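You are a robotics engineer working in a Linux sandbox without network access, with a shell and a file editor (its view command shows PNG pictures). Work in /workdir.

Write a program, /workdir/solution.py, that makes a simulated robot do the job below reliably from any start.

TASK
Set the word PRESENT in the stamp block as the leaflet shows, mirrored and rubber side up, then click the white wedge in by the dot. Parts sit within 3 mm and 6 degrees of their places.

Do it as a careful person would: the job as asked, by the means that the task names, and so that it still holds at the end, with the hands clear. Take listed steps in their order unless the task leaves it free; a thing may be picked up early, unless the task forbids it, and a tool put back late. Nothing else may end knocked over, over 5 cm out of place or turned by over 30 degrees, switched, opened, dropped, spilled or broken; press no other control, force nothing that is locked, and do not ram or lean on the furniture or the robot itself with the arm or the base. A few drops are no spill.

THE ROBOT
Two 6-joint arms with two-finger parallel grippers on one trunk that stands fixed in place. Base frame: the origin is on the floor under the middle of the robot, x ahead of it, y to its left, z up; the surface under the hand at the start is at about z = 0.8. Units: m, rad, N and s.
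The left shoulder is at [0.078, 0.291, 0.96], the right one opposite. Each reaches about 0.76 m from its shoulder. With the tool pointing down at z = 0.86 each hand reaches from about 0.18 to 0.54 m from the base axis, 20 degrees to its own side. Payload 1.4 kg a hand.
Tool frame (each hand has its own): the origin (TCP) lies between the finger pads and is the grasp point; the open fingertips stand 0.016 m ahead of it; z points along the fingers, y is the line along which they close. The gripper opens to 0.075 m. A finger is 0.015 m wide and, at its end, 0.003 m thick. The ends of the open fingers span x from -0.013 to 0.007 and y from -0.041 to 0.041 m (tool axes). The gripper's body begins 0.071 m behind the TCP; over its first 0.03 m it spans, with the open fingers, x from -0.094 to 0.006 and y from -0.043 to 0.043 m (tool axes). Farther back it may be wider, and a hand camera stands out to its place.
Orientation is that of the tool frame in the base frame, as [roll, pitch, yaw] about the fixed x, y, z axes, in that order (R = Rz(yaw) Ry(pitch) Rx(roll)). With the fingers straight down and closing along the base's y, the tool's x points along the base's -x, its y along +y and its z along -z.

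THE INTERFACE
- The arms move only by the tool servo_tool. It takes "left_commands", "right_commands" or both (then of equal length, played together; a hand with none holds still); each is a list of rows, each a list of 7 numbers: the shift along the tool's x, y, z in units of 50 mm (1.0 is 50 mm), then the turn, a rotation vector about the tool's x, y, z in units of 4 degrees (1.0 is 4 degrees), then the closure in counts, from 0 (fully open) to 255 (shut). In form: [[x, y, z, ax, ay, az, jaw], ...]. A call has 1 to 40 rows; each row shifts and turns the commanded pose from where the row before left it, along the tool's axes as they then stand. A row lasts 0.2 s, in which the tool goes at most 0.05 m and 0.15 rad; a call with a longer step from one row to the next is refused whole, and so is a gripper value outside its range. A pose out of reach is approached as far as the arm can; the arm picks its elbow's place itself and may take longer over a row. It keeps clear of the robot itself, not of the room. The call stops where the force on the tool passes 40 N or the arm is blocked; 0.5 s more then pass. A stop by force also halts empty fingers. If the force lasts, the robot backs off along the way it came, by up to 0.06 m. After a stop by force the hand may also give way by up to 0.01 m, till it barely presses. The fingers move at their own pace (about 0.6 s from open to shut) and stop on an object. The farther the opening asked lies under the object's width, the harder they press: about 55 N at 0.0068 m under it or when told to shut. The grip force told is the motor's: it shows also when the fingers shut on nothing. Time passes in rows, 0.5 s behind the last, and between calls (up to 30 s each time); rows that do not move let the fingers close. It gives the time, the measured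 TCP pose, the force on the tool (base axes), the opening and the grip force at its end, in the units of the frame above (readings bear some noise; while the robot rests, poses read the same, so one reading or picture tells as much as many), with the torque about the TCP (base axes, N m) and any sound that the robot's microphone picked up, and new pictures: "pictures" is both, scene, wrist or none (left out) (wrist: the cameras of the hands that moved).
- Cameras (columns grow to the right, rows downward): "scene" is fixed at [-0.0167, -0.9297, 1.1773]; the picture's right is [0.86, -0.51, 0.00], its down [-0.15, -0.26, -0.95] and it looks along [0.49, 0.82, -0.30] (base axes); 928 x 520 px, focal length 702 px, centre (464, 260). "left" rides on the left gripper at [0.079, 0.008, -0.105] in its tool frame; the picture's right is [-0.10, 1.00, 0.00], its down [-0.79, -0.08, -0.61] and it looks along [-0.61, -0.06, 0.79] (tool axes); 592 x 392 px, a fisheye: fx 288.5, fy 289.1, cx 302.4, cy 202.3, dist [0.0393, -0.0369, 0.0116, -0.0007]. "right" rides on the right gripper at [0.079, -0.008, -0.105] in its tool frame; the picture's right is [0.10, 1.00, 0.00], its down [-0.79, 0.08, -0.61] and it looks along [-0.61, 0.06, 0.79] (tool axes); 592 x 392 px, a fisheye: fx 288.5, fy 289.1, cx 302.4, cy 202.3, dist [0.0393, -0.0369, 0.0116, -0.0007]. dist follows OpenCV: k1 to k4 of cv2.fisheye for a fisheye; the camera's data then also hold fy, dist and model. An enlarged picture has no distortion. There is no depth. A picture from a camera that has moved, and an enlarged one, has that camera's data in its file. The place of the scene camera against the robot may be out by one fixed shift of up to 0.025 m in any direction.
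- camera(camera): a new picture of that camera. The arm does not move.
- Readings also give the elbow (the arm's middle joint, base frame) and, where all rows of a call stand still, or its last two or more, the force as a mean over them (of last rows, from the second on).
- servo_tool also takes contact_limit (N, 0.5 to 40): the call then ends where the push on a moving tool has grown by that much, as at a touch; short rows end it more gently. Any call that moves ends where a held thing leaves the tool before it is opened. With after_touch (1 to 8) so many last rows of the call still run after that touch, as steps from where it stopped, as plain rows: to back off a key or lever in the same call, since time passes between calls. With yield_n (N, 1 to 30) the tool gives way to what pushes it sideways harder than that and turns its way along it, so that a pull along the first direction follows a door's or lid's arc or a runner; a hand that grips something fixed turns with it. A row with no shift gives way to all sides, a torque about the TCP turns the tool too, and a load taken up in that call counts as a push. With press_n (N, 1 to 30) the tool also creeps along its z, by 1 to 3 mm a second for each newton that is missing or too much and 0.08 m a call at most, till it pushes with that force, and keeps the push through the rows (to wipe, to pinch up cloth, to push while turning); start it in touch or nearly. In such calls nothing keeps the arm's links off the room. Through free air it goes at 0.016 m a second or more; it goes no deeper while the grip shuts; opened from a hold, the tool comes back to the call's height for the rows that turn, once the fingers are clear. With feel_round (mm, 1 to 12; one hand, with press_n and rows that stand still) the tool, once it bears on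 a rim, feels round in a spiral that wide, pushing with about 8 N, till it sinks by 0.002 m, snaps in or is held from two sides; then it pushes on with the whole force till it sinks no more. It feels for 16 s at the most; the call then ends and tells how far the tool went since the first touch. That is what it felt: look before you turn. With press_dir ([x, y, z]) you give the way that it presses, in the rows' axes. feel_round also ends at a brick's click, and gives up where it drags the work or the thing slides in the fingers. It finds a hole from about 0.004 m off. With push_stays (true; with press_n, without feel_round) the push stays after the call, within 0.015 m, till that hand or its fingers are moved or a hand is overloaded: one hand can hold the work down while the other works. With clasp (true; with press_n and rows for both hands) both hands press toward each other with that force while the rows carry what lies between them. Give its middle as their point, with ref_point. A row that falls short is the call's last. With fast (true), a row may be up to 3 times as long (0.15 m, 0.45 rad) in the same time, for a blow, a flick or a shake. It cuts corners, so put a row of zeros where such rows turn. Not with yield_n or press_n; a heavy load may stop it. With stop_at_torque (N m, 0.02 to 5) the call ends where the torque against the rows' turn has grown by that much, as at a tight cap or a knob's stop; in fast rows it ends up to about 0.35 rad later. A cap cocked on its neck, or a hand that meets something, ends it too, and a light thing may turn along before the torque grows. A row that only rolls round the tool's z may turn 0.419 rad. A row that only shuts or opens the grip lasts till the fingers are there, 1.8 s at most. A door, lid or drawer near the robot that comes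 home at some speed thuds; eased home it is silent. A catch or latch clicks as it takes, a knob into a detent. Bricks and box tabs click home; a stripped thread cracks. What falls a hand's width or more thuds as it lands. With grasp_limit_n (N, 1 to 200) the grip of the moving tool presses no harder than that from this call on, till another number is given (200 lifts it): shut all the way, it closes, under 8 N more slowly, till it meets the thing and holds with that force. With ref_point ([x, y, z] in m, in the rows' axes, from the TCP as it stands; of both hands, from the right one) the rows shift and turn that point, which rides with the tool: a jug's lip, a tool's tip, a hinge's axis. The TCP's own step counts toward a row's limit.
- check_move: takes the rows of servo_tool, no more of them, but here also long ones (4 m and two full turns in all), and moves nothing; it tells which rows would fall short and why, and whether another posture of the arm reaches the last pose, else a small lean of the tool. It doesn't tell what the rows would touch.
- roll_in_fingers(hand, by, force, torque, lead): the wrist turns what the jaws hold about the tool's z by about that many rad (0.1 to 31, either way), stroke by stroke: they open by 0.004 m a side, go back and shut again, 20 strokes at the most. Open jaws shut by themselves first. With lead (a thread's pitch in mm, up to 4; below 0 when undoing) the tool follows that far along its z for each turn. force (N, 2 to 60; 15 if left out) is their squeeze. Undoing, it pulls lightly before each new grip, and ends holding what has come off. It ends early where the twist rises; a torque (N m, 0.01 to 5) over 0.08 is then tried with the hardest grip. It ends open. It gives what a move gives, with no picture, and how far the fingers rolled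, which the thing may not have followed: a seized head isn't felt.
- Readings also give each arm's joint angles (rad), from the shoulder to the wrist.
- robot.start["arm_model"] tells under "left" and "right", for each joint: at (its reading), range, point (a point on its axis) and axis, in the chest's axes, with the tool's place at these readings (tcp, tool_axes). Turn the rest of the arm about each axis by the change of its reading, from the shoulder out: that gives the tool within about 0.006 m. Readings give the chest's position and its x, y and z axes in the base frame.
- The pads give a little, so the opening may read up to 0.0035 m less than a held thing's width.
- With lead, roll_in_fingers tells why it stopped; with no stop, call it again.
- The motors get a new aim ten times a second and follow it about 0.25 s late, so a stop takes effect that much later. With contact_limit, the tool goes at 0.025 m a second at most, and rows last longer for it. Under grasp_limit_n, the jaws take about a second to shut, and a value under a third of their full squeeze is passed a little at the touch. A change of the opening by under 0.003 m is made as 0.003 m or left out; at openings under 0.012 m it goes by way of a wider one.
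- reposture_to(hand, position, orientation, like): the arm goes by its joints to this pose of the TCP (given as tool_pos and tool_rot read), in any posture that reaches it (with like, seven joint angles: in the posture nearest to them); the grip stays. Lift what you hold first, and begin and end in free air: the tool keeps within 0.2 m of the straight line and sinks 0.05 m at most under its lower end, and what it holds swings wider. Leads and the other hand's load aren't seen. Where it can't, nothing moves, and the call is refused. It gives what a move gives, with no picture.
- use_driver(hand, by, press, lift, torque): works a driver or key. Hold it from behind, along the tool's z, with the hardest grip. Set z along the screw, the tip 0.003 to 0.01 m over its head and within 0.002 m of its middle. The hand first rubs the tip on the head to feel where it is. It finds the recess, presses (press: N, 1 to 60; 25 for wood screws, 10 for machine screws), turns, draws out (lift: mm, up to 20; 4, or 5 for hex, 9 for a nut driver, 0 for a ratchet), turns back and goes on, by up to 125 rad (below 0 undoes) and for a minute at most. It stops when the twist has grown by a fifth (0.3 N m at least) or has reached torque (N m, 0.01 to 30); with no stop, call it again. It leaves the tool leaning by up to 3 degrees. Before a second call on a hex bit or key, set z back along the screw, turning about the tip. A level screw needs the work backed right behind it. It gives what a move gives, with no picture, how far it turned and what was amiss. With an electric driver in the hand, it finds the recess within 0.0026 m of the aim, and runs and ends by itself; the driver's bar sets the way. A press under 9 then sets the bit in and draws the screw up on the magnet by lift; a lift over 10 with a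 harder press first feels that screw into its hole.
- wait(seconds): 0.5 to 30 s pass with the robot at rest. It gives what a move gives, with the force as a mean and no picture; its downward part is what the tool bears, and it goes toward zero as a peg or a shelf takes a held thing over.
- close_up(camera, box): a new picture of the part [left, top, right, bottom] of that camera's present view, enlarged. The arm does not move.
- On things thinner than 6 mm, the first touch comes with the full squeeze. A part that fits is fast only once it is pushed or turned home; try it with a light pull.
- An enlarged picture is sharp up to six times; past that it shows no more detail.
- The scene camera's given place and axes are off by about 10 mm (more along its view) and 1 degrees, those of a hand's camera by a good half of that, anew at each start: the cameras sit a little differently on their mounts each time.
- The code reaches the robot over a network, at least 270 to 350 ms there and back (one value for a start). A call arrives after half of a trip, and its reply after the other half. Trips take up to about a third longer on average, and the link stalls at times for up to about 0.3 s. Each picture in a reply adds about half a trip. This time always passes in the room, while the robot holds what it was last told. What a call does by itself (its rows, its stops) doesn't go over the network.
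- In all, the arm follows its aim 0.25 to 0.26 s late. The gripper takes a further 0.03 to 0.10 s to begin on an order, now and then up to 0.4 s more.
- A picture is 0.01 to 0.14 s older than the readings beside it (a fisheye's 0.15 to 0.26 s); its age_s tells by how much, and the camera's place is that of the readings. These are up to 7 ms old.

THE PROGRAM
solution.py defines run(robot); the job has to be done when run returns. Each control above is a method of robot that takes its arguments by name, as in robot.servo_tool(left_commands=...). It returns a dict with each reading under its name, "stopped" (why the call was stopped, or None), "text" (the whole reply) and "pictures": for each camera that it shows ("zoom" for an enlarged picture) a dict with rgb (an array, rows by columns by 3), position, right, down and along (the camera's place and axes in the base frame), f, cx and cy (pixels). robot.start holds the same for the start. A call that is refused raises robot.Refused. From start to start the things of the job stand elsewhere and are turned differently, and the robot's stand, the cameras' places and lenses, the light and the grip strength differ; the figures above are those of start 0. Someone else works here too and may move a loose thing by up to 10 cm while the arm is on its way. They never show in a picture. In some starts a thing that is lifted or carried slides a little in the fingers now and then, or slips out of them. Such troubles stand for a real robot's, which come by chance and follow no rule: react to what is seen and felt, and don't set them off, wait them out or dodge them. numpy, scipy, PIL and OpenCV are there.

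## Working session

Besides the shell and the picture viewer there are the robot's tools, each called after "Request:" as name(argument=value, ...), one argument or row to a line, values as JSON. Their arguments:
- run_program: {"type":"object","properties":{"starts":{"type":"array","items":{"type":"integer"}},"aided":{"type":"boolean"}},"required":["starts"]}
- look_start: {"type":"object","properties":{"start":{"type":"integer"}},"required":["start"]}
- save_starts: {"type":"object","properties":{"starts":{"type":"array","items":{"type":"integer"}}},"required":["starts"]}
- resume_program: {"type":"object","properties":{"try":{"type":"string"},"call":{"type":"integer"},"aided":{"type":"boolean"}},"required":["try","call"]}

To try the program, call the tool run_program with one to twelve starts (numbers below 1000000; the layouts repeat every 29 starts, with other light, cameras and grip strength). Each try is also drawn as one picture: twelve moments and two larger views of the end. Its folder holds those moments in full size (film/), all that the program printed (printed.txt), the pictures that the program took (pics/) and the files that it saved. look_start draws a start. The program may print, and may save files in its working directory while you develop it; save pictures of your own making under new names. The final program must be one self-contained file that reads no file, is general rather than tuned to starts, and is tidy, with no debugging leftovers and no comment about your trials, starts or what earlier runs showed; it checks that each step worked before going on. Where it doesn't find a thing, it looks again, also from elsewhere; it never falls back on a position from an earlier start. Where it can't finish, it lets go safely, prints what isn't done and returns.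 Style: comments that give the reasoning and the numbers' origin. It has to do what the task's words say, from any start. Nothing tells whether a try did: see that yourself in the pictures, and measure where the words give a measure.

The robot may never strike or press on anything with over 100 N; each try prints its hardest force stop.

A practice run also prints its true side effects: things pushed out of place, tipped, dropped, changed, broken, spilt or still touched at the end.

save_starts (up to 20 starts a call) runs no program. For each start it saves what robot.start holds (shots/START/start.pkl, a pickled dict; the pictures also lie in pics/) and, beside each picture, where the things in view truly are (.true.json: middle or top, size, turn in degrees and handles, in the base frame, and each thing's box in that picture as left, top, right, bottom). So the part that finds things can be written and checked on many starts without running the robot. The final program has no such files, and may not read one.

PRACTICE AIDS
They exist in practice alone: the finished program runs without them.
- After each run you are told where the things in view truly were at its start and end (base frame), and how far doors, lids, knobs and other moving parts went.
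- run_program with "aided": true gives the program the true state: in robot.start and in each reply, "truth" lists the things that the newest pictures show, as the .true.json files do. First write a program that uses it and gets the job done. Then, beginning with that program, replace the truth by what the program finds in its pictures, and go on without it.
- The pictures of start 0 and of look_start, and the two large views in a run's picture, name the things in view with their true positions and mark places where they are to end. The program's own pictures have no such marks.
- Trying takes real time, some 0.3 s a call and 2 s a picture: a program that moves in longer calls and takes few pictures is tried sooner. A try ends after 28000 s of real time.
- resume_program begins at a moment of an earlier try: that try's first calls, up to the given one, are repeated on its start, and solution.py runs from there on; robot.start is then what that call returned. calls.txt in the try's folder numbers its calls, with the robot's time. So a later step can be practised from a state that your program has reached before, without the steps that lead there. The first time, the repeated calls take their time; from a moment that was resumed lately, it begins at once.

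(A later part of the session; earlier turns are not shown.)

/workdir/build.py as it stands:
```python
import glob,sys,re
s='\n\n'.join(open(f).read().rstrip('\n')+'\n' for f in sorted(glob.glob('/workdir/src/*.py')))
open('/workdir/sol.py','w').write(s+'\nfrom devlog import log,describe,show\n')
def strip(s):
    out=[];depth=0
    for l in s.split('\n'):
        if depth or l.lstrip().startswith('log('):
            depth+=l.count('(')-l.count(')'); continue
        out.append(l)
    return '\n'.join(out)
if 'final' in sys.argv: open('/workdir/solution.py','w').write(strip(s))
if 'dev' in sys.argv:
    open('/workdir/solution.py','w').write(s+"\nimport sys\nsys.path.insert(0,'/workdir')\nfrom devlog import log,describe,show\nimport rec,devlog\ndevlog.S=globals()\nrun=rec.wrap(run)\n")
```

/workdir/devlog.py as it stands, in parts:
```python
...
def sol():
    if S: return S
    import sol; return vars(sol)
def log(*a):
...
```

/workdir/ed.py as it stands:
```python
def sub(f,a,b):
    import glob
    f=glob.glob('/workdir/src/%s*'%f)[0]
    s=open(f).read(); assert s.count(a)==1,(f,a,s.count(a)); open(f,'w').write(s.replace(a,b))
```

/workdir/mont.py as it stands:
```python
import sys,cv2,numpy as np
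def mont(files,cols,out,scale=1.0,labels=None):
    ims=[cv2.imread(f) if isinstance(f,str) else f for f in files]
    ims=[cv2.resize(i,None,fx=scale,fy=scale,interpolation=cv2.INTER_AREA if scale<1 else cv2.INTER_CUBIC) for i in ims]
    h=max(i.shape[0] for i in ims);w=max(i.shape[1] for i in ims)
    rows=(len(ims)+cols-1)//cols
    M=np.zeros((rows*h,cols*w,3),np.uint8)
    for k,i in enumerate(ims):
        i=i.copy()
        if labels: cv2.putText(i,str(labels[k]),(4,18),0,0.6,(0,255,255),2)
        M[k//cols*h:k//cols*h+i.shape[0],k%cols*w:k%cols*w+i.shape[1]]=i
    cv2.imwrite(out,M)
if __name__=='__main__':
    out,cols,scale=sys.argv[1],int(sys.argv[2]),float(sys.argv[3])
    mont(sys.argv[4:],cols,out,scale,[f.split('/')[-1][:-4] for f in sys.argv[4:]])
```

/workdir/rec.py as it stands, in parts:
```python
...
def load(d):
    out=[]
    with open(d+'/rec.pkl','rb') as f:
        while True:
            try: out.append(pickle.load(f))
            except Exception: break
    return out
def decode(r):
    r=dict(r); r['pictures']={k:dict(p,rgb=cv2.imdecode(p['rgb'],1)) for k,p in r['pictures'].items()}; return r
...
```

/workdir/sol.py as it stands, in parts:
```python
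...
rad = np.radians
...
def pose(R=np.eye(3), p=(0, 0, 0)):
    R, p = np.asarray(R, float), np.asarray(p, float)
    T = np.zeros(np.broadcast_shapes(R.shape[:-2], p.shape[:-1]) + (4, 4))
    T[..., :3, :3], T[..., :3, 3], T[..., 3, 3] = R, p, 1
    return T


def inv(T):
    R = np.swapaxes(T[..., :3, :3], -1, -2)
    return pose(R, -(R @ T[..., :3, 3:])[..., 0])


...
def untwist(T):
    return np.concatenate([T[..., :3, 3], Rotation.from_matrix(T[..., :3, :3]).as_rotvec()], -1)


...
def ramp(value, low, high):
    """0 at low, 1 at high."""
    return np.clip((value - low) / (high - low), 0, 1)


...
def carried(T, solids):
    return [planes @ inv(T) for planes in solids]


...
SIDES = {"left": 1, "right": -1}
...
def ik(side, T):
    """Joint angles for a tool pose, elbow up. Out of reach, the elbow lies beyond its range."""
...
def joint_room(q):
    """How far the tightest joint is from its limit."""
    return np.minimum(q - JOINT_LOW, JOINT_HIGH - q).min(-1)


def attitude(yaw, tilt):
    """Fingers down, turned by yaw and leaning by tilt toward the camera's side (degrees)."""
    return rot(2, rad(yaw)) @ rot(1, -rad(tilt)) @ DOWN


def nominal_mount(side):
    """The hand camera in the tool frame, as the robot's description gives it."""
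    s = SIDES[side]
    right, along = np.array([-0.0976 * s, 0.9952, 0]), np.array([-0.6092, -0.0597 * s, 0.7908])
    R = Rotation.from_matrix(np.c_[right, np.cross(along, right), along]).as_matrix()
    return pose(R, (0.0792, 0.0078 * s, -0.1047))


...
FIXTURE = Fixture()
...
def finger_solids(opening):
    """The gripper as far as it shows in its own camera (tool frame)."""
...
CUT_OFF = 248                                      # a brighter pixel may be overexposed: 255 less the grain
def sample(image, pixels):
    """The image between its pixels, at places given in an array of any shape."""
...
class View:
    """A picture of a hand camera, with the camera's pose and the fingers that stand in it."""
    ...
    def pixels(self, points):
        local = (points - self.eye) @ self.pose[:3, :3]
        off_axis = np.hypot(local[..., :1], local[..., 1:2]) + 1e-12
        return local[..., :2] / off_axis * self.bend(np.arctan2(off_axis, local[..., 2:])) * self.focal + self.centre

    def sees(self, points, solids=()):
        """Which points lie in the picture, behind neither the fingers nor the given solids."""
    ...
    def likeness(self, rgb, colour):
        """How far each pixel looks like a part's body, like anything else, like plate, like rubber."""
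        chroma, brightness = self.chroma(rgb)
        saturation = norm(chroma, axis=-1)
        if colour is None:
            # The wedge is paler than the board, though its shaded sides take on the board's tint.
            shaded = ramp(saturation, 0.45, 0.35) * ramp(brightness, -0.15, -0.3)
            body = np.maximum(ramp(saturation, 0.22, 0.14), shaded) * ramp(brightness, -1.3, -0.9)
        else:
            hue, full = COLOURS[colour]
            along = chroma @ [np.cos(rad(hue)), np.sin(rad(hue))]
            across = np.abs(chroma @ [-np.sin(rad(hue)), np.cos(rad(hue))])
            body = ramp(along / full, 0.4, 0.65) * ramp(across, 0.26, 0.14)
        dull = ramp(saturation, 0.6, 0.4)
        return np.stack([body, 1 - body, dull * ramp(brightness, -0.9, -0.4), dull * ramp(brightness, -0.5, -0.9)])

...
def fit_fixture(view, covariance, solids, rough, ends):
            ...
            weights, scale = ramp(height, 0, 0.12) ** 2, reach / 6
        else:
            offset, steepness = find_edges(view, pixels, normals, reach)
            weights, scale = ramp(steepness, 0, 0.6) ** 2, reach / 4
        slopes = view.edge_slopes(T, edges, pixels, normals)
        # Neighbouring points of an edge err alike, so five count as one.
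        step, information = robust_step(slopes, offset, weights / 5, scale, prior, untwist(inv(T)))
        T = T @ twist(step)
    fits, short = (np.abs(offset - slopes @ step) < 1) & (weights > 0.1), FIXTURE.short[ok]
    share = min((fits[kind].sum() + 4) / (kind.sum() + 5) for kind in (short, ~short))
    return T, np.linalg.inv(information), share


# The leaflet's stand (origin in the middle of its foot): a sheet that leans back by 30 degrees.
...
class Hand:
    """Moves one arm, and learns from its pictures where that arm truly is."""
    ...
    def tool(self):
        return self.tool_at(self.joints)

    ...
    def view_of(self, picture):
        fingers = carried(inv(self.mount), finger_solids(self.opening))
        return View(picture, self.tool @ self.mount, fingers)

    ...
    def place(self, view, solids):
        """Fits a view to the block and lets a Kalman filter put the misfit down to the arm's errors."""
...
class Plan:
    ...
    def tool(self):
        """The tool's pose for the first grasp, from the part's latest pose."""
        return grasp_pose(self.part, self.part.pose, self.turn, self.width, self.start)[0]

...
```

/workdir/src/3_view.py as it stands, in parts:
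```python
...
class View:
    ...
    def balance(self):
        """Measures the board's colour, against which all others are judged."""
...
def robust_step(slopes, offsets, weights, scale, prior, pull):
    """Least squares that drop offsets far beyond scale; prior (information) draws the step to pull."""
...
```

```bash
cd /workdir && python3 - <<'E'
from ed import sub
sub('3','''            across = np.abs(chroma @ [-np.sin(rad(hue)), np.cos(rad(hue))])
            body = ramp(along / full, 0.4, 0.65) * ramp(across, 0.26, 0.14)
''','''            across = chroma @ [-np.sin(rad(hue)), np.cos(rad(hue))]
            # A red that is cut off may be as high as the board's, and the hue that much less yellow.
            across -= across.clip(0, (rgb[..., 0] > CUT_OFF) * max(0, np.log(self.board_colour[0] / CUT_OFF)))
            body = ramp(along / full, 0.4, 0.65) * ramp(np.abs(across), 0.26, 0.14)
''')
sub('5','''    fits, short = (np.abs(offset - slopes @ step) < 1) & (weights > 0.1), FIXTURE.short[ok]
    share = min((fits[kind].sum() + 4) / (kind.sum() + 5) for kind in (short, ~short))
''','''    fits, short = (np.abs(offset - slopes @ step) < 1) & (weights > 0.1), FIXTURE.short[ok]
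    # Overexposure may wash the board's outline out; that does not count against the fit.
    counted = fits | ~(np.isin(FIXTURE.names[ok], ("board", "board foot")) & (sample(view.rgb, pixels)[:, 1] > CUT_OFF))
    share = min((fits[kind].sum() + 4) / (counted[kind].sum() + 5) for kind in (short, ~short))
''')
E
python3 build.py; cat > g4.py <<'E'
import sys,pickle,rec,numpy as np,sol,devlog
from sol import *
devlog.QUIET[0]=True
np.set_printoptions(precision=1,suppress=True,linewidth=200)
LEVEL=float(sys.argv[1])
for run in sys.argv[2:]:
    d='runs/'+run; L=rec.load(d); P=pickle.load(open(d+'/places.pkl','rb'))
    for side in ('left','right'):
        cs=[c for c in P if c['side']==side]
        g=LEVEL/np.median([c['board'][2] for c in cs]) if LEVEL else 1
        H=Hand.__new__(Hand); H.side=side; first=True; out=[]; miss=[]
        for c in cs:
            if first: H.errors,H.covariance,H.pictured=c['errors'],c['cov'],c['pictured']
            H.base,H.mount,H.joints,H.opening=c['base'],c['mount'],c['joints'],c['opening']
            pic=rec.decode(L[c['n']][2])['pictures'][side]; pic['rgb']=(pic['rgb']*g).clip(0,254).astype(np.uint8)
            V=H.view_of(pic); ok=H.place(V,c['solids']); first=first and not ok
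            if c['placed'] and not ok: miss.append(c['n'])
            tip=c['tool'][:3,3]
            if c['placed']: out.append(np.r_[c['n'],ok,tip*1e3,(H.tool[:3,3]-tip)*1e3])
        o=np.array(out); low=o[:,4]<45; slot=low&(abs(o[:,2])<25)&(abs(o[:,3])<80)
        print(run[9:],side,len(o),'missed',miss)
        for nm,m in (('slot',slot),('low',low&~slot)):
            if m.any(): print('     ',nm,m.sum(),'mean',o[m,5:].mean(0),'sd',o[m,5:].std(0),'max',abs(o[m,5:]).max(0))
E
timeout 570 python3 g4.py 268 017_start116 017_start119 017_start114 017_start120 017_start115 017_start122
```

```text
116 left 60 missed [44, 347]
      slot 12 mean [-0.3  0.2  0.5] sd [0.1 0.3 0.1] max [0.5 0.5 0.6]
      low 33 mean [-0.3  0.1  0.8] sd [0.5 0.8 0.9] max [1.4 1.6 4.6]
116 right 48 missed [20, 23, 27, 31, 34, 40, 81]
      slot 4 mean [-0.1  0.1  0.9] sd [0.1 0.2 0.3] max [0.2 0.4 1.3]
      low 25 mean [ 0.8 -0.7  1.6] sd [2.1 2.2 2.8] max [6.4 7.2 8.3]
119 left 77 missed []
      slot 15 mean [-0.3  0.2  0.2] sd [0.1 0.2 0.1] max [0.4 0.4 0.5]
      low 33 mean [-0.3  0.1  0.2] sd [0.7 0.6 0.4] max [3.1 1.6 1.1]
119 right 35 missed [51, 242, 424, 429, 432, 436]
      slot 2 mean [-1.1  2.   0.7] sd [0.4 0.1 0.1] max [1.5 2.1 0.9]
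      low 17 mean [-0.2  0.  -0.6] sd [0.6 0.3 0.3] max [1.4 0.9 1.1]
114 left 2 missed []
114 right 99 missed [11, 56, 120, 124, 131, 160, 164, 167, 402]
      slot 20 mean [ 0.  -0.4  0.4] sd [0.2 1.2 0.3] max [0.5 3.4 1. ]
      low 42 mean [-0.2 -0.7 -0. ] sd [0.8 1.7 0.6] max [2.9 6.4 1.8]
120 left 20 missed [13, 87, 91, 96, 99, 103, 106, 111, 152, 154, 157, 161, 165, 168, 172, 177, 182, 185, 217]
      slot 4 mean [-16.3  14.7   3.4] sd [2.7 0.5 1. ] max [19.1 15.4  5. ]
      low 7 mean [-11.5  18.3   1.7] sd [9.6 5.4 1.8] max [22.1 30.2  3.2]
120 right 65 missed [34]
      slot 13 mean [0.  0.3 0.3] sd [0.1 0.9 0.3] max [0.3 2.  0.9]
      low 31 mean [-0.2 -0.3  0.5] sd [0.4 0.4 0.5] max [0.9 1.4 2. ]
115 left 76 missed []
      slot 17 mean [-0.2  0.4  0.4] sd [0.2 0.5 0.3] max [0.6 1.9 0.8]
      low 33 mean [-0.4  0.1  0.6] sd [0.7 0.3 0.5] max [3.2 0.9 2. ]
115 right 18 missed [20, 22]
      low 14 mean [-0.8  0.1  2.1] sd [0.6 0.9 4.1] max [ 2.5  1.9 12.4]
122 left 16 missed [10]
      low 8 mean [-1.1  0.2  1.4] sd [0.7 2.1 0.8] max [2.5 3.  2.7]
122 right 81 missed [59, 98, 109, 139, 143, 172, 188, 244, 400]
      slot 16 mean [-0.2  0.1  0.2] sd [0.4 0.7 0.6] max [1.5 2.6 1.4]
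      low 36 mean [-0.4  0.2 -0.2] sd [0.6 0.4 0.7] max [3.4 1.1 1.8]
```

```bash
cd /workdir && cat > g5.py <<'E'
import sys,pickle,rec,numpy as np,sol,devlog,cv2
from sol import *
from mont import mont
np.set_printoptions(precision=1,suppress=True,linewidth=200)
ims=[];ls=[]
for a in sys.argv[1:]:
    st,n=a.split(':'); d='runs/017_start'+st; L=rec.load(d); P=pickle.load(open(d+'/places.pkl','rb'))
    c=[c for c in P if c['n']==int(n)][-1]; side=c['side']
    g=268/np.median([e['board'][2] for e in P if e['side']==side])
    H=Hand.__new__(Hand); H.side=side; H.errors,H.covariance,H.pictured=c['errors'],c['cov'],c['pictured']
    H.base,H.mount,H.joints,H.opening=c['base'],c['mount'],c['joints'],c['opening']
    pic=rec.decode(L[c['n']][2])['pictures'][side]; pic['rgb']=(pic['rgb']*g).clip(0,254).astype(np.uint8)
    V=H.view_of(pic); fits=[]
    f0=sol.fit_fixture
    def ff(view,*a):
        r=f0(view,*a); fits.append((view.pose.copy(),r[0],r[2],a[2:])); return r
    sol.fit_fixture=ff; print(a,end=' '); H.place(V,c['solids']); sol.fit_fixture=f0
    print('    ',[(round(f[2],2),f[3],((inv(f[1])@f[0]@inv(c['pose']))[:3,3]*1e3).round(1)) for f in fits])
    im=np.ascontiguousarray(cv2.resize(pic['rgb'][:,:,::-1],None,fx=2,fy=2))
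    V.pose=inv(fits[0][1])@fits[0][0]; E=FIXTURE.edges[V.sees(FIXTURE.edges[:,:3],c['solids']),:3]
    for u in V.pixels(E): cv2.circle(im,tuple(int(x*32+8) for x in u),20,(255,0,0),-1,cv2.LINE_AA,4)
    ims.append(im); ls.append(a)
mont(ims,3,'m1.png',0.55,ls)
E
python3 g5.py 120:13 120:87 116:20 116:27 114:11 114:120 122:10 119:424 122:139
```

```text
120:13 [0 0]   place left share 0.95  [ 3.3 -4.   2.5  3.2 -2.2 -0.7]
     [(np.float64(0.95), (False, True), array([-1.3,  0.6,  1.9]))]
120:87 [0 0]   place left share 0.94  [-0.1  0.4  0.1  2.8  3.5 -6.8]
     [(np.float64(0.94), (False, True), array([-0.2, -0. ,  0.3]))]
116:20 [0 0]   place right share 0.59 rough [ -6.  -10.2   1.7  -7.2  -7.7   5.8]
     [(np.float64(0.59), (True, True), array([-3.9,  2.3,  7.8]))]
116:27 [0 0]   place right share 0.96  [ 0.3  0.6  0.1  0.7  3.  -0.4]
     [(np.float64(0.96), (False, True), array([0. , 0. , 0.1]))]
114:11 [0 0]   place right share 0.28 rough [ 27.8 -13.4 -10.7 -19.8 -16.1 -61.9]
     [(np.float64(0.28), (True, True), array([68.4, -2.7, 11.6]))]
114:120 [0 0]   place right share 0.75  [ 1.6  1.3  0.7 -1.4  2.4  1.9]
     [(np.float64(0.75), (False, True), array([-0. ,  0. ,  0.3]))]
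122:10 [0 0]   place left share 0.62 rough [ 21.1  42.8 -12.5  -4.9 -47.  167.2]
     [(np.float64(0.62), (True, True), array([-10.8,   3.9,   9.4]))]
119:424 [0 0]   place right share 0.60 long [-0.4  0.5 -0.2  1.1 -0.8  0.4]
     [(np.float64(0.58), (False, True), array([0.2, 0.1, 0.6])), (np.float64(0.58), (True, True), array([0.2, 0.1, 0.6])), (np.float64(0.6), (True, True), array([ 0.1, -0.8,  0.8])), (np.float64(0.6), (False, False), array([0.2, 1.4, 0.8]))]
122:139 [0 0]   place right share 0.61 long [ 0.2  1.5 -0.4 -4.7  0.6  3.3]
     [(np.float64(0.6), (False, True), array([-0. , -0.1,  0.1])), (np.float64(0.6), (True, True), array([-0. , -0.1,  0.1])), (np.float64(0.58), (True, True), array([-0.1, -0.2,  0.5])), (np.float64(0.61), (False, False), array([ 0. , -0.7,  0. ]))]
```

View /workdir/m1.png

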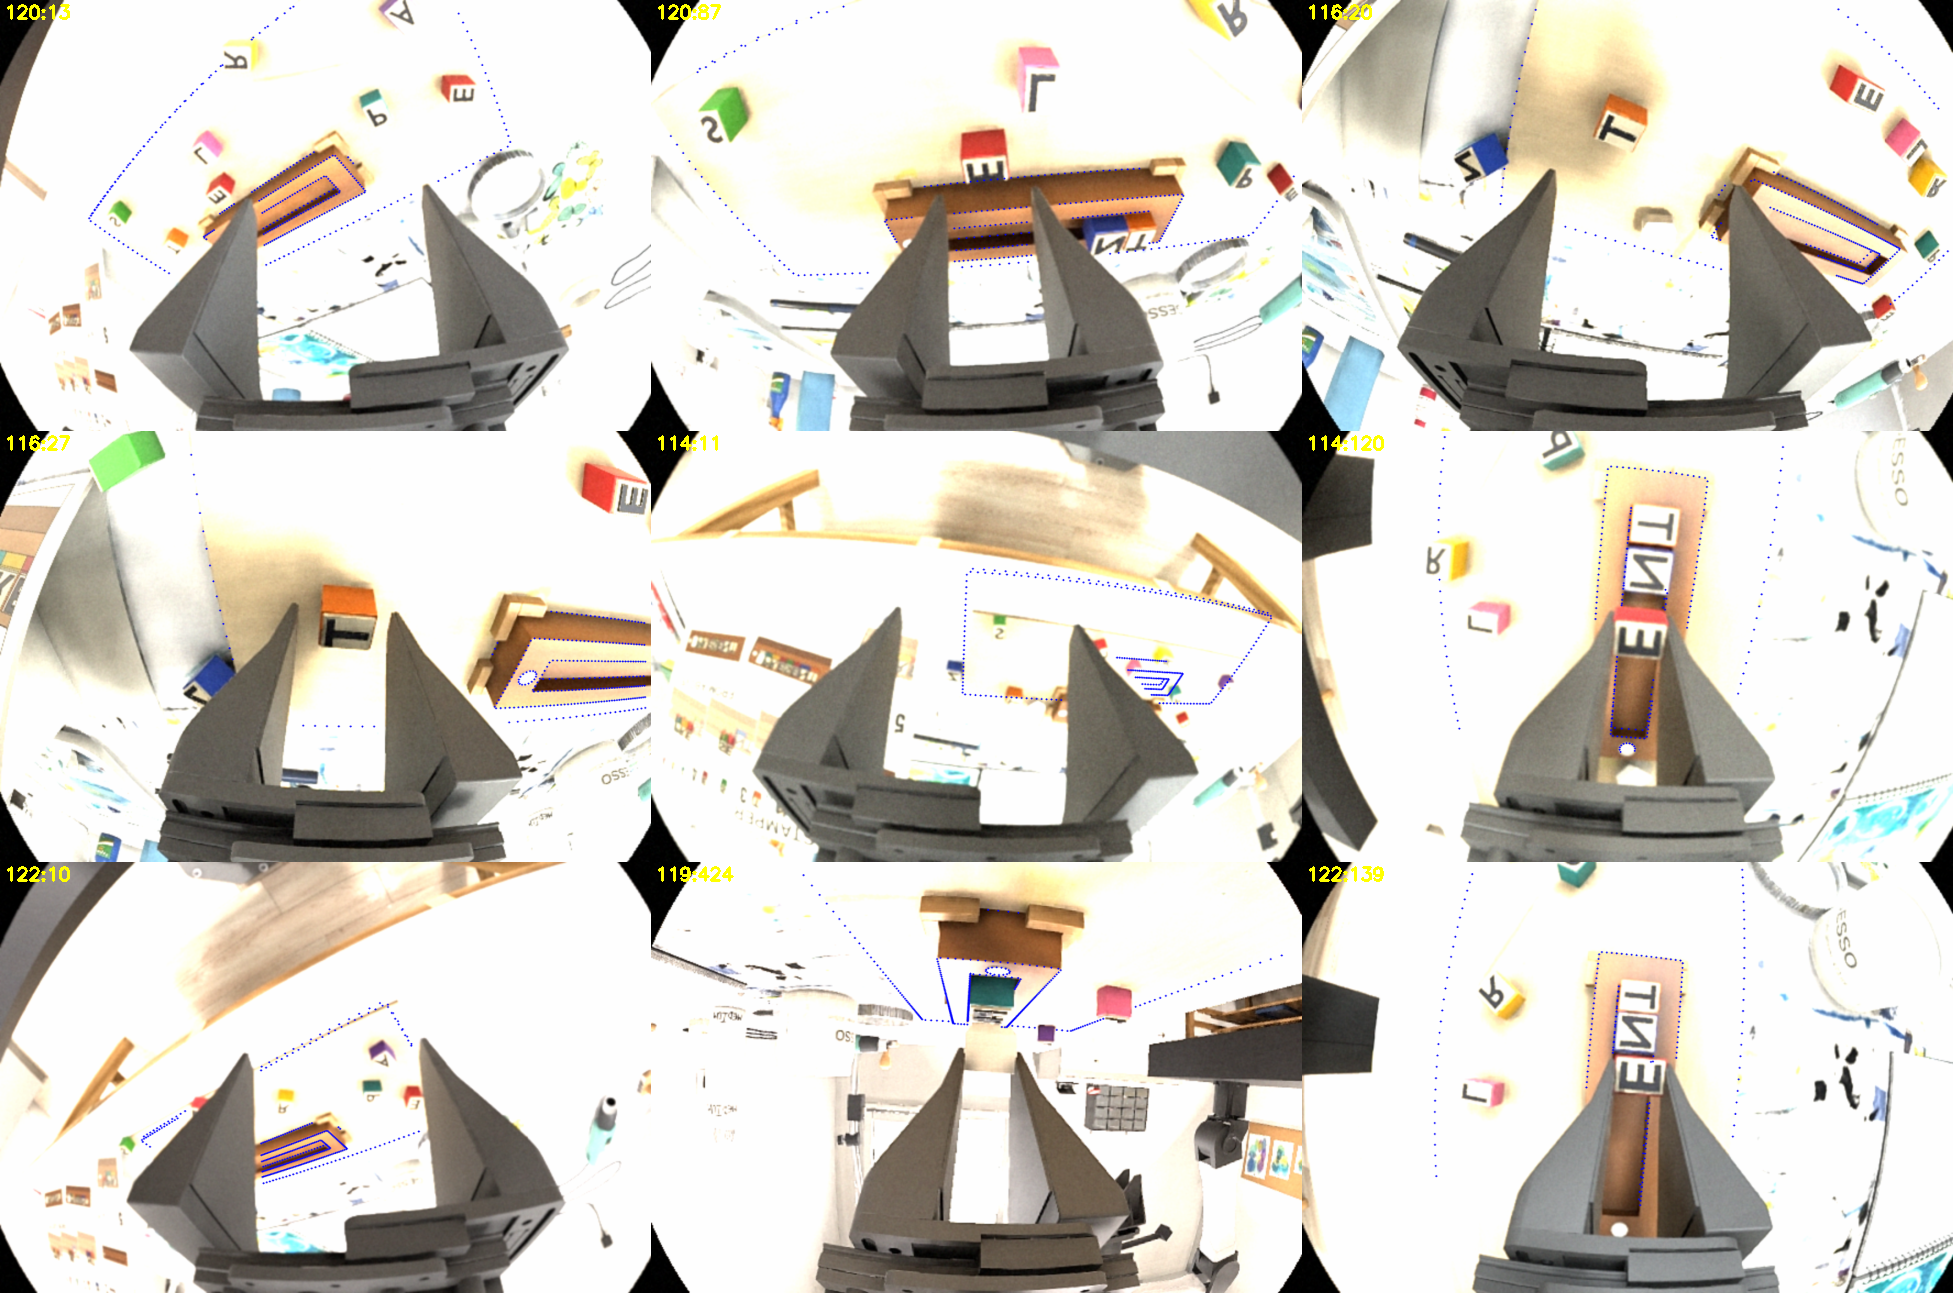

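```bash
cd /workdir && python3 g5.py 120:10 116:10 116:11 119:10 115:10 114:10 118:10 112:10 121:10 2>&1 | cut -c1-200
```

```text
120:10 [0 0]   place left share 0.69 rough [ -1.7 -12.7  -0.6 -17.7 -18.2   4.3]
     [(np.float64(0.69), (True, True), array([-11.1,   5.9,  12.3]))]
116:10 [0 0]   place left share 0.83 rough [ -7.2   5.3   5.1 -14.    9.1   3.8]
     [(np.float64(0.83), (True, True), array([-1. ,  1. ,  1.6]))]
116:11 [0 0]   place right share 0.84 rough [ -0.3   6.    6.4 -12.6  35.8 -18.7]
     [(np.float64(0.84), (True, True), array([-0.9, -0.8,  0.8]))]
119:10 [0 0]   place left share 0.92 rough [ -3.6   4.3   2.7  26.5 -18.3 -23.3]
     [(np.float64(0.92), (True, True), array([-0.3,  0. ,  0.5]))]
115:10 [0 0]   place left share 0.83 rough [-14.   12.6   9.4  23.6  26.5  12.7]
     [(np.float64(0.83), (True, True), array([-0.9,  0.2,  1.1]))]
114:10 [0 0]   place left share 0.93 rough [ -9.4 -10.7   2.5 -11.7 -29.1  44.3]
     [(np.float64(0.93), (True, True), array([-3.7,  3.1,  4. ]))]
118:10 [0 0]   place left share 0.91 rough [-28.5 -19.5  13.7  -4.4  49.  -10.9]
     [(np.float64(0.91), (True, True), array([-1. ,  1.4,  1.4]))]
112:10 [0 0]   place left share 0.86 rough [-21.  -18.2   6.4   7.6  16.3   1.1]
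     [(np.float64(0.86), (True, True), array([-0.8,  0.9,  1.1]))]
121:10 [0 0]   place left share 0.94 rough [  -8.4  -29.6    6.1  -32.8   19.  -110.1]
     [(np.float64(0.94), (True, True), array([-2.3,  2.2,  2.6]))]
```

View /workdir/m1.png

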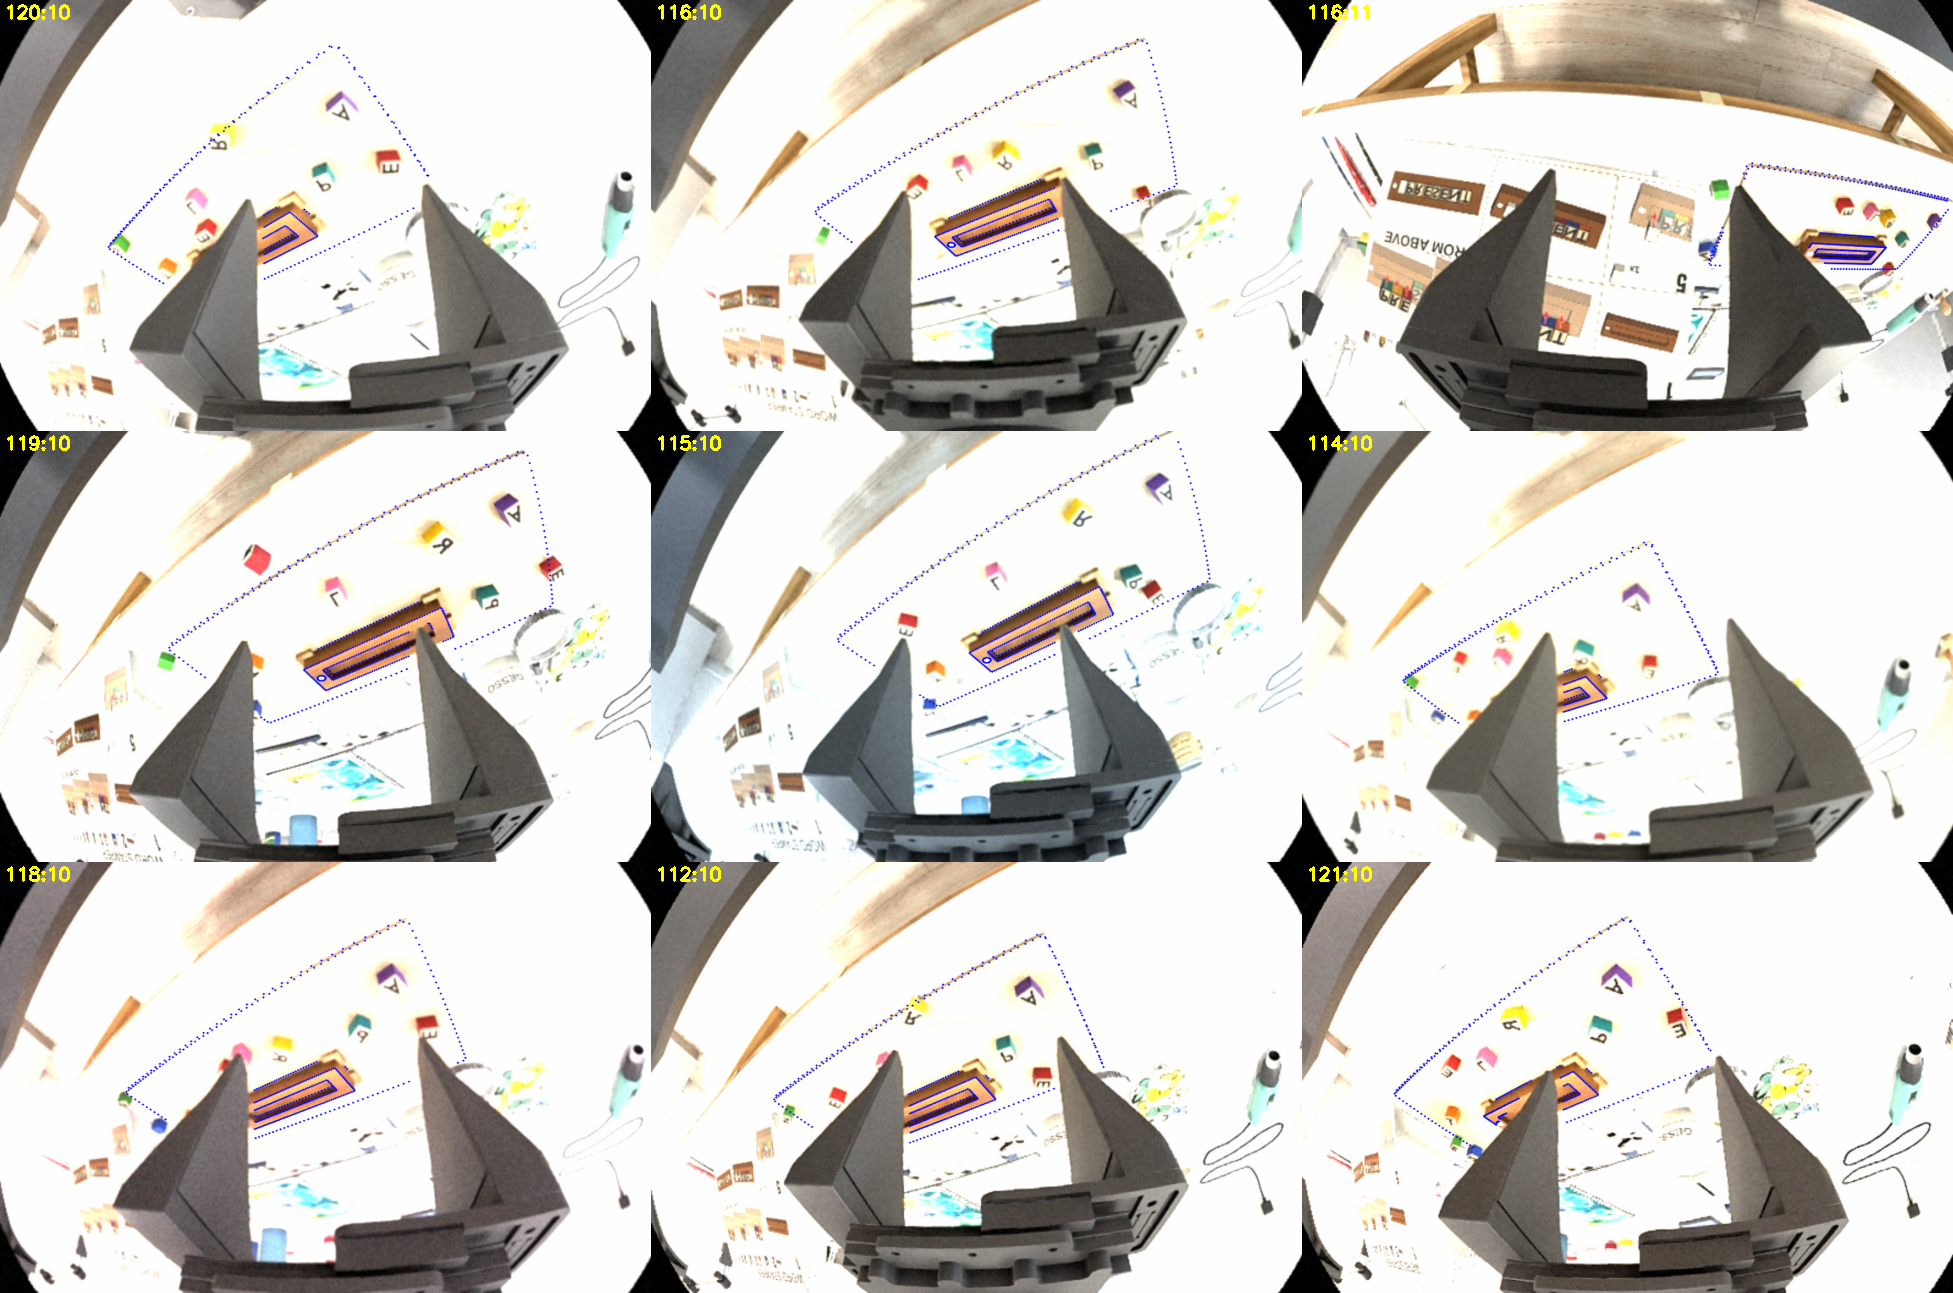

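```bash
cd /workdir && python3 - <<'E'
from ed import sub
sub('3','''    @cached_property
    def tone(self):''','''    @property
    def dazzled(self):
        """Whether it is so overexposed that the board, too, comes out about white."""
        return self.board_colour[1] > CUT_OFF

    @cached_property
    def tone(self):''')
sub('7','''        view.pose = self.tool @ self.mount
        slopes''','''        view.pose = self.tool @ self.mount
        view.balance()
        slopes''')
sub('7','''                break
        view.balance()
''','''                self.dazzled |= view.dazzled
                break
''')
sub('7','''        self.clicked = False
''','''        self.dazzled = False                       # whether its camera has overexposed the board
        self.clicked = False
''')
sub('5','''        # Neighbouring points of an edge err alike, so five count as one.
        step, information = robust_step(slopes, offset, weights / 5, scale, prior, untwist(inv(T)))
''','''        # Neighbouring points of an edge err alike, so five count as one; more where glare eats into it.
        step, information = robust_step(slopes, offset, weights / (WW if view.dazzled else 5), scale, prior, untwist(inv(T)))
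''')
E
python3 build.py; sed -i 's/H.side=side; first=True/H.side=side; H.dazzled=False; first=True/; s/^LEVEL=/import os; sol.WW=float(os.environ.get("WW",5))\nLEVEL=/' g4.py; sed -i 's/H.side=side; H.errors/H.side=side; H.dazzled=False; H.errors/' g5.py
R="017_start116 017_start119 017_start114 017_start120 017_start115 017_start122"; (WW=15 python3 g4.py 268 $R > /tmp/a.txt &) ; WW=50 python3 g4.py 268 $R > /tmp/b.txt; sleep 5; paste /tmp/a.txt /tmp/b.txt | cut -c1-230
```

```text
116 left 60 missed [44, 347, 355]	116 left 60 missed [44, 48, 53, 213, 225, 347, 355]
      slot 12 mean [-0.3  0.3  0.6] sd [0.1 0.7 0.2] max [0.5 1.4 0.9]	      slot 12 mean [-0.3  0.3  1. ] sd [0.1 1.2 0.4] max [0.5 2.7 1.5]
      low 33 mean [-0.2  0.2  0.8] sd [0.5 0.9 1. ] max [1.4 1.7 5. ]	      low 33 mean [ 0.1 -0.3  1.5] sd [1.  1.7 2. ] max [2.  5.2 7.4]
116 right 48 missed [20, 23, 27, 31, 34, 40, 81, 97]	116 right 48 missed [20, 23, 27, 31, 34, 40, 81, 97]
      slot 4 mean [ 0.  -0.2  0.8] sd [0.  0.2 0.2] max [0.1 0.4 1. ]	      slot 4 mean [ 0.1 -0.3  0.8] sd [0.1 0.1 0.2] max [0.1 0.4 0.9]
      low 25 mean [ 1.4 -1.2  1.7] sd [2.  2.7 3. ] max [6.5 7.6 7.9]	      low 25 mean [ 1.8 -1.6  1.5] sd [2.3 2.7 2.9] max [6.8 8.  7.3]
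119 left 77 missed []	119 left 77 missed [127, 373, 390, 400]
      slot 15 mean [-0.3 -0.1  0.3] sd [0.1 0.4 0.2] max [0.3 1.5 0.5]	      slot 15 mean [-0.2  0.2  0.5] sd [0.2 1.  0.4] max [0.6 2.  1.8]
      low 33 mean [-0.5 -0.3  0.5] sd [0.8 0.7 0.5] max [3.2 1.9 2.1]	      low 33 mean [-0.6  0.1  1.2] sd [0.8 0.8 1. ] max [2.7 1.5 3.3]
119 right 35 missed [51, 242, 424, 429, 432, 436]	119 right 35 missed [242, 424, 429, 432, 436]
      slot 2 mean [-1.   2.1  0.7] sd [0.4 0.1 0.1] max [1.4 2.1 0.8]	      slot 2 mean [-2.5  3.7  0.8] sd [0.4 0.1 0.1] max [2.9 3.8 0.9]
      low 17 mean [-0.1 -0.  -0.7] sd [0.6 0.3 0.4] max [1.3 0.9 1.4]	      low 17 mean [-0.  -0.3 -0.6] sd [0.5 0.8 0.6] max [1.2 2.2 1.4]
114 left 2 missed []	114 left 2 missed []
114 right 99 missed [11, 120, 124, 131, 160, 164, 167, 335, 345, 402]	114 right 99 missed [11, 120, 124, 131, 160, 164, 167, 176, 311, 315, 335, 345, 355, 362, 383, 387, 402]
      slot 20 mean [0.  0.3 0.7] sd [0.2 0.9 0.5] max [0.7 2.4 1.5]	      slot 20 mean [0.4 0.2 1. ] sd [0.9 1.7 0.7] max [2.9 4.2 2.2]
      low 42 mean [-0.1 -0.3  0.3] sd [0.5 1.7 0.6] max [1.6 5.9 1.9]	      low 42 mean [-0.2 -0.6  0.6] sd [1.  2.3 0.7] max [2.3 6.3 2.3]
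120 left 20 missed [13, 87, 91, 96, 99, 103, 106, 111, 152, 154, 157, 161, 165, 168, 172, 177, 182, 185, 217]	120 left 20 missed [13, 87, 91, 96, 99, 103, 106, 111, 152, 154, 157, 161, 165, 168, 172, 177, 182, 185, 217]
      slot 4 mean [-17.7  14.3   3.6] sd [2.7 0.6 1. ] max [20.5 15.   5.2]	      slot 4 mean [-19.7  -4.3   2.8] sd [2.6 0.6 1.1] max [22.5  5.1  4.5]
      low 7 mean [-13.1  17.9   1.9] sd [9.5 5.1 1.9] max [23.5 29.3  3.5]	      low 7 mean [-15.2  -0.8   1.1] sd [9.7 4.7 2.2] max [25.7  9.9  3.9]
120 right 65 missed [30, 34, 310, 313]	120 right 65 missed [34, 56, 189, 253, 262, 310, 313]
      slot 13 mean [0.1 0.2 0.6] sd [0.2 1.2 0.4] max [0.7 2.5 1.5]	      slot 13 mean [ 0.1 -0.5  0.7] sd [0.4 1.1 0.5] max [1.3 2.8 1.7]
      low 31 mean [-0.1 -0.6  0.6] sd [0.5 0.5 0.5] max [1.1 1.5 1.5]	      low 31 mean [-0.2 -1.   0.9] sd [0.8 1.6 0.9] max [1.9 5.1 2.3]
115 left 76 missed [202, 225]	115 left 76 missed [13, 17, 26, 30, 36, 83, 91, 125, 129, 132, 155, 206, 349]
      slot 17 mean [-0.1  0.6  0.5] sd [0.2 0.7 0.4] max [0.4 2.5 1.3]	      slot 17 mean [ 0.6 -0.1  0.5] sd [1.4 1.3 0.6] max [4.4 3.5 2. ]
      low 33 mean [-0.4  0.3  0.9] sd [0.4 0.5 0.5] max [1.7 1.9 2.2]	      low 33 mean [-2.6 -0.1  2.1] sd [4.3 1.4 1.9] max [14.9  3.8  7.8]
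115 right 18 missed [20, 62]	115 right 18 missed [20, 62]
      low 14 mean [-0.1 -0.7  1. ] sd [0.6 0.7 2.8] max [ 1.8  1.6 11. ]	      low 14 mean [-0.1 -0.1  0.9] sd [0.8 1.  2.9] max [ 2.   1.7 11. ]
122 left 16 missed [10, 210]	122 left 16 missed [10, 201, 210, 216]
      low 8 mean [-2.2  2.5  1.1] sd [1.9 1.5 0.4] max [7.1 4.6 1.7]	      low 8 mean [-1.8  5.5 -1. ] sd [2.4 1.2 0.6] max [7.6 6.8 2.4]
122 right 81 missed [18, 21, 24, 28, 32, 35, 41, 44, 48, 52, 55, 59, 62, 67, 73, 98, 102, 106, 109, 113, 122, 139, 143, 146, 155, 161, 175, 188, 244, 328, 335, 400]	122 right 81 missed [55, 59, 62, 98, 106, 109, 113, 116, 122, 139
      slot 16 mean [-3.6  1.   0.3] sd [10.4  9.   5.1] max [31.5 24.1 13.7]	      slot 16 mean [1.3 0.6 1. ] sd [1.8 2.7 0.7] max [4.9 6.4 2.1]
      low 36 mean [-6.1  2.8  0.7] sd [10.4  8.2  5.6] max [29.1 20.7 12.7]	      low 36 mean [-0.6 -1.   0.7] sd [1.5 1.4 0.9] max [5.8 4.1 2.8]
```

```bash
cd /workdir && python3 - <<'E'
from ed import sub
sub('5','''        # Neighbouring points of an edge err alike, so five count as one; more where glare eats into it.
        step, information = robust_step(slopes, offset, weights / (WW if view.dazzled else 5), scale, prior, untwist(inv(T)))
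''','''        # Neighbouring points of an edge err alike, so five count as one.
        step, information = robust_step(slopes, offset, weights / 5, scale, prior, untwist(inv(T)))
''')
E
python3 build.py; sed -n 1,75p src/1_arm.py | grep -n "def \|JOINT" ; cat > g6.py <<'E'
import json,numpy as np
from sol import *
np.set_printoptions(precision=2,suppress=True,linewidth=200)
pic=json.load(open('runs/017_start113/pics/013_left.json')); pic['rgb']=np.zeros((392,592,3))
rim=FIXTURE.edges[FIXTURE.names=='rim',:3]
blocks=[(x,y) for x in (.455,.505,.555) for y in (-.11,-.06,-.01,.04,.09)]
def vis(side,x,y,yaw,tilt,z=1.0):
    s=SIDES[side]; T=pose(attitude(yaw*s,tilt),(x,y*s,z)); m=nominal_mount(side)
    V=View(pic,T@m,carried(inv(m),finger_solids(.075)))
    return np.array([V.sees(rim+(bx,by,.833)).mean() for bx,by in blocks]),joint_room(ik(side,T))
for side in SIDES:
    print(side)
    for p in ((0.33, 0.12, -25,10), (0.3, 0.03, -10,10), (0.27, 0.2, -10,10), (0.33, 0.18, -45,10), (0.27, 0.1, 0,10)):
        print(p,*vis(side,*p))
    for p in ((0.4,0.1,-25,-10),(0.4,0.1,-25,-20),(0.38,0.08,-20,-25),(0.38,0.08,-20,25),(0.45,0.08,-20,0),(0.42,0.06,-15,-15)):
        print('  ',p,*vis(side,*p))
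E
python3 g6.py; grep -n "def attitude" -A8 src/*.py
```

```text
8:JOINT_LOW = np.array([-2.583, -1.536, 0.4, -1.536, -1.536, -2.059])
9:JOINT_HIGH = np.array([2.583, 2.059, 3.054, 1.536, 1.536, 2.059])
16:def arm_base(side):
20:def links(side, q):
36:def fk(side, q):
40:def ik(side, T):
60:def joint_room(q):
62:    return np.minimum(q - JOINT_LOW, JOINT_HIGH - q).min(-1)
65:def attitude(yaw, tilt):
70:def nominal_mount(side):
left
(0.33, 0.12, -25, 10) [0.39 0.47 0.69 0.93 0.96 0.43 0.66 0.89 0.87 0.85 0.62 0.85 1.   0.79 0.71] 0.2744151014248257
(0.3, 0.03, -10, 10) [0.66 0.69 0.89 0.9  0.89 0.56 0.78 0.87 0.7  0.72 0.66 0.91 0.87 0.66 0.56] 0.19588465032317082
(0.27, 0.2, -10, 10) [0.69 0.46 0.47 0.52 0.65 0.29 0.16 0.31 0.53 0.75 0.   0.19 0.41 0.63 0.87] 0.28319622264058464
(0.33, 0.18, -45, 10) [0.64 0.83 1.   1.   0.95 0.95 1.   1.   0.83 0.83 1.   1.   0.91 0.67 0.67] 0.2836055754976632
(0.27, 0.1, 0, 10) [0.63 0.67 0.67 0.69 0.95 0.38 0.47 0.53 0.75 1.   0.25 0.37 0.59 0.81 1.  ] 0.2509401054592044
   (0.4, 0.1, -25, -10) [0.27 0.37 0.56 0.78 0.95 0.29 0.5  0.73 0.88 0.83 0.28 0.5  0.72 0.79 0.63] -0.4986606861725744
   (0.4, 0.1, -25, -20) [0.11 0.35 0.57 0.79 0.91 0.14 0.35 0.58 0.77 0.67 0.   0.13 0.29 0.3  0.27] -0.6097364024025302
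   (0.38, 0.08, -20, -25) [0.21 0.43 0.65 0.77 0.75 0.11 0.26 0.41 0.43 0.36 0.   0.   0.   0.06 0.05] -0.6651751728232536
   (0.38, 0.08, -20, 25) [1.   1.   1.   1.   1.   1.   1.   1.   1.   1.   0.83 0.87 1.   1.   1.  ] 0.5517766429260134
   (0.45, 0.08, -20, 0) [1.   1.   1.   1.   1.   0.75 0.77 0.84 0.91 1.   0.4  0.51 0.72 0.87 0.92] -0.4
   (0.42, 0.06, -15, -15) [0.66 0.69 0.76 0.78 0.95 0.35 0.49 0.71 0.79 0.81 0.35 0.57 0.79 0.76 0.62] -0.5178095802841214
right
(0.33, 0.12, -25, 10) [0.95 0.95 0.78 0.56 0.41 0.85 0.78 0.99 0.74 0.53 0.72 0.71 1.   0.94 0.71] 0.2744151014248257
(0.3, 0.03, -10, 10) [0.9  0.89 0.85 0.77 0.67 0.73 0.71 0.79 0.89 0.65 0.58 0.57 0.79 1.   0.75] 0.19588465032317082
(0.27, 0.2, -10, 10) [0.74 0.53 0.49 0.4  0.59 0.85 0.62 0.4  0.23 0.22 1.   0.73 0.5  0.29 0.  ] 0.28319622264058464
(0.33, 0.18, -45, 10) [0.95 0.95 1.   0.89 0.72 0.82 0.75 0.99 1.   1.   0.68 0.58 0.8  1.   1.  ] 0.2836055754976632
(0.27, 0.1, 0, 10) [0.8  0.78 0.67 0.66 0.63 0.84 0.84 0.62 0.47 0.46 0.91 0.96 0.68 0.46 0.27] 0.2509401054592044
   (0.4, 0.1, -25, -10) [0.96 0.84 0.65 0.43 0.32 0.84 0.79 0.81 0.59 0.37 0.67 0.72 0.88 0.59 0.37] -0.4986606861725744
   (0.4, 0.1, -25, -20) [0.91 0.79 0.65 0.43 0.21 0.73 0.75 0.66 0.45 0.22 0.27 0.29 0.36 0.19 0.03] -0.6097364024025302
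   (0.38, 0.08, -20, -25) [0.76 0.78 0.74 0.52 0.3  0.39 0.4  0.5  0.32 0.17 0.06 0.05 0.07 0.   0.  ] -0.6651751728232536
   (0.38, 0.08, -20, 25) [1.   1.   1.   1.   1.   1.   1.   1.   1.   1.   1.   1.   1.   0.89 0.84] 0.5517766429260134
   (0.45, 0.08, -20, 0) [1.   1.   1.   1.   1.   1.   1.   0.87 0.79 0.76 0.92 0.92 0.81 0.59 0.44] -0.4
   (0.42, 0.06, -15, -15) [0.95 0.95 0.78 0.72 0.65 0.81 0.79 0.79 0.58 0.36 0.63 0.67 0.89 0.66 0.44] -0.5178095802841214
src/1_arm.py:65:def attitude(yaw, tilt):
src/1_arm.py-66-    """Fingers down, turned by yaw and leaning by tilt toward the camera's side (degrees)."""
src/1_arm.py-67-    return rot(2, rad(yaw)) @ rot(1, -rad(tilt)) @ DOWN
src/1_arm.py-68-
src/1_arm.py-69-
src/1_arm.py-70-def nominal_mount(side):
src/1_arm.py-71-    """The hand camera in the tool frame, as the robot's description gives it."""
src/1_arm.py-72-    s = SIDES[side]
src/1_arm.py-73-    right, along = np.array([-0.0976 * s, 0.9952, 0]), np.array([-0.6092, -0.0597 * s, 0.7908])
```

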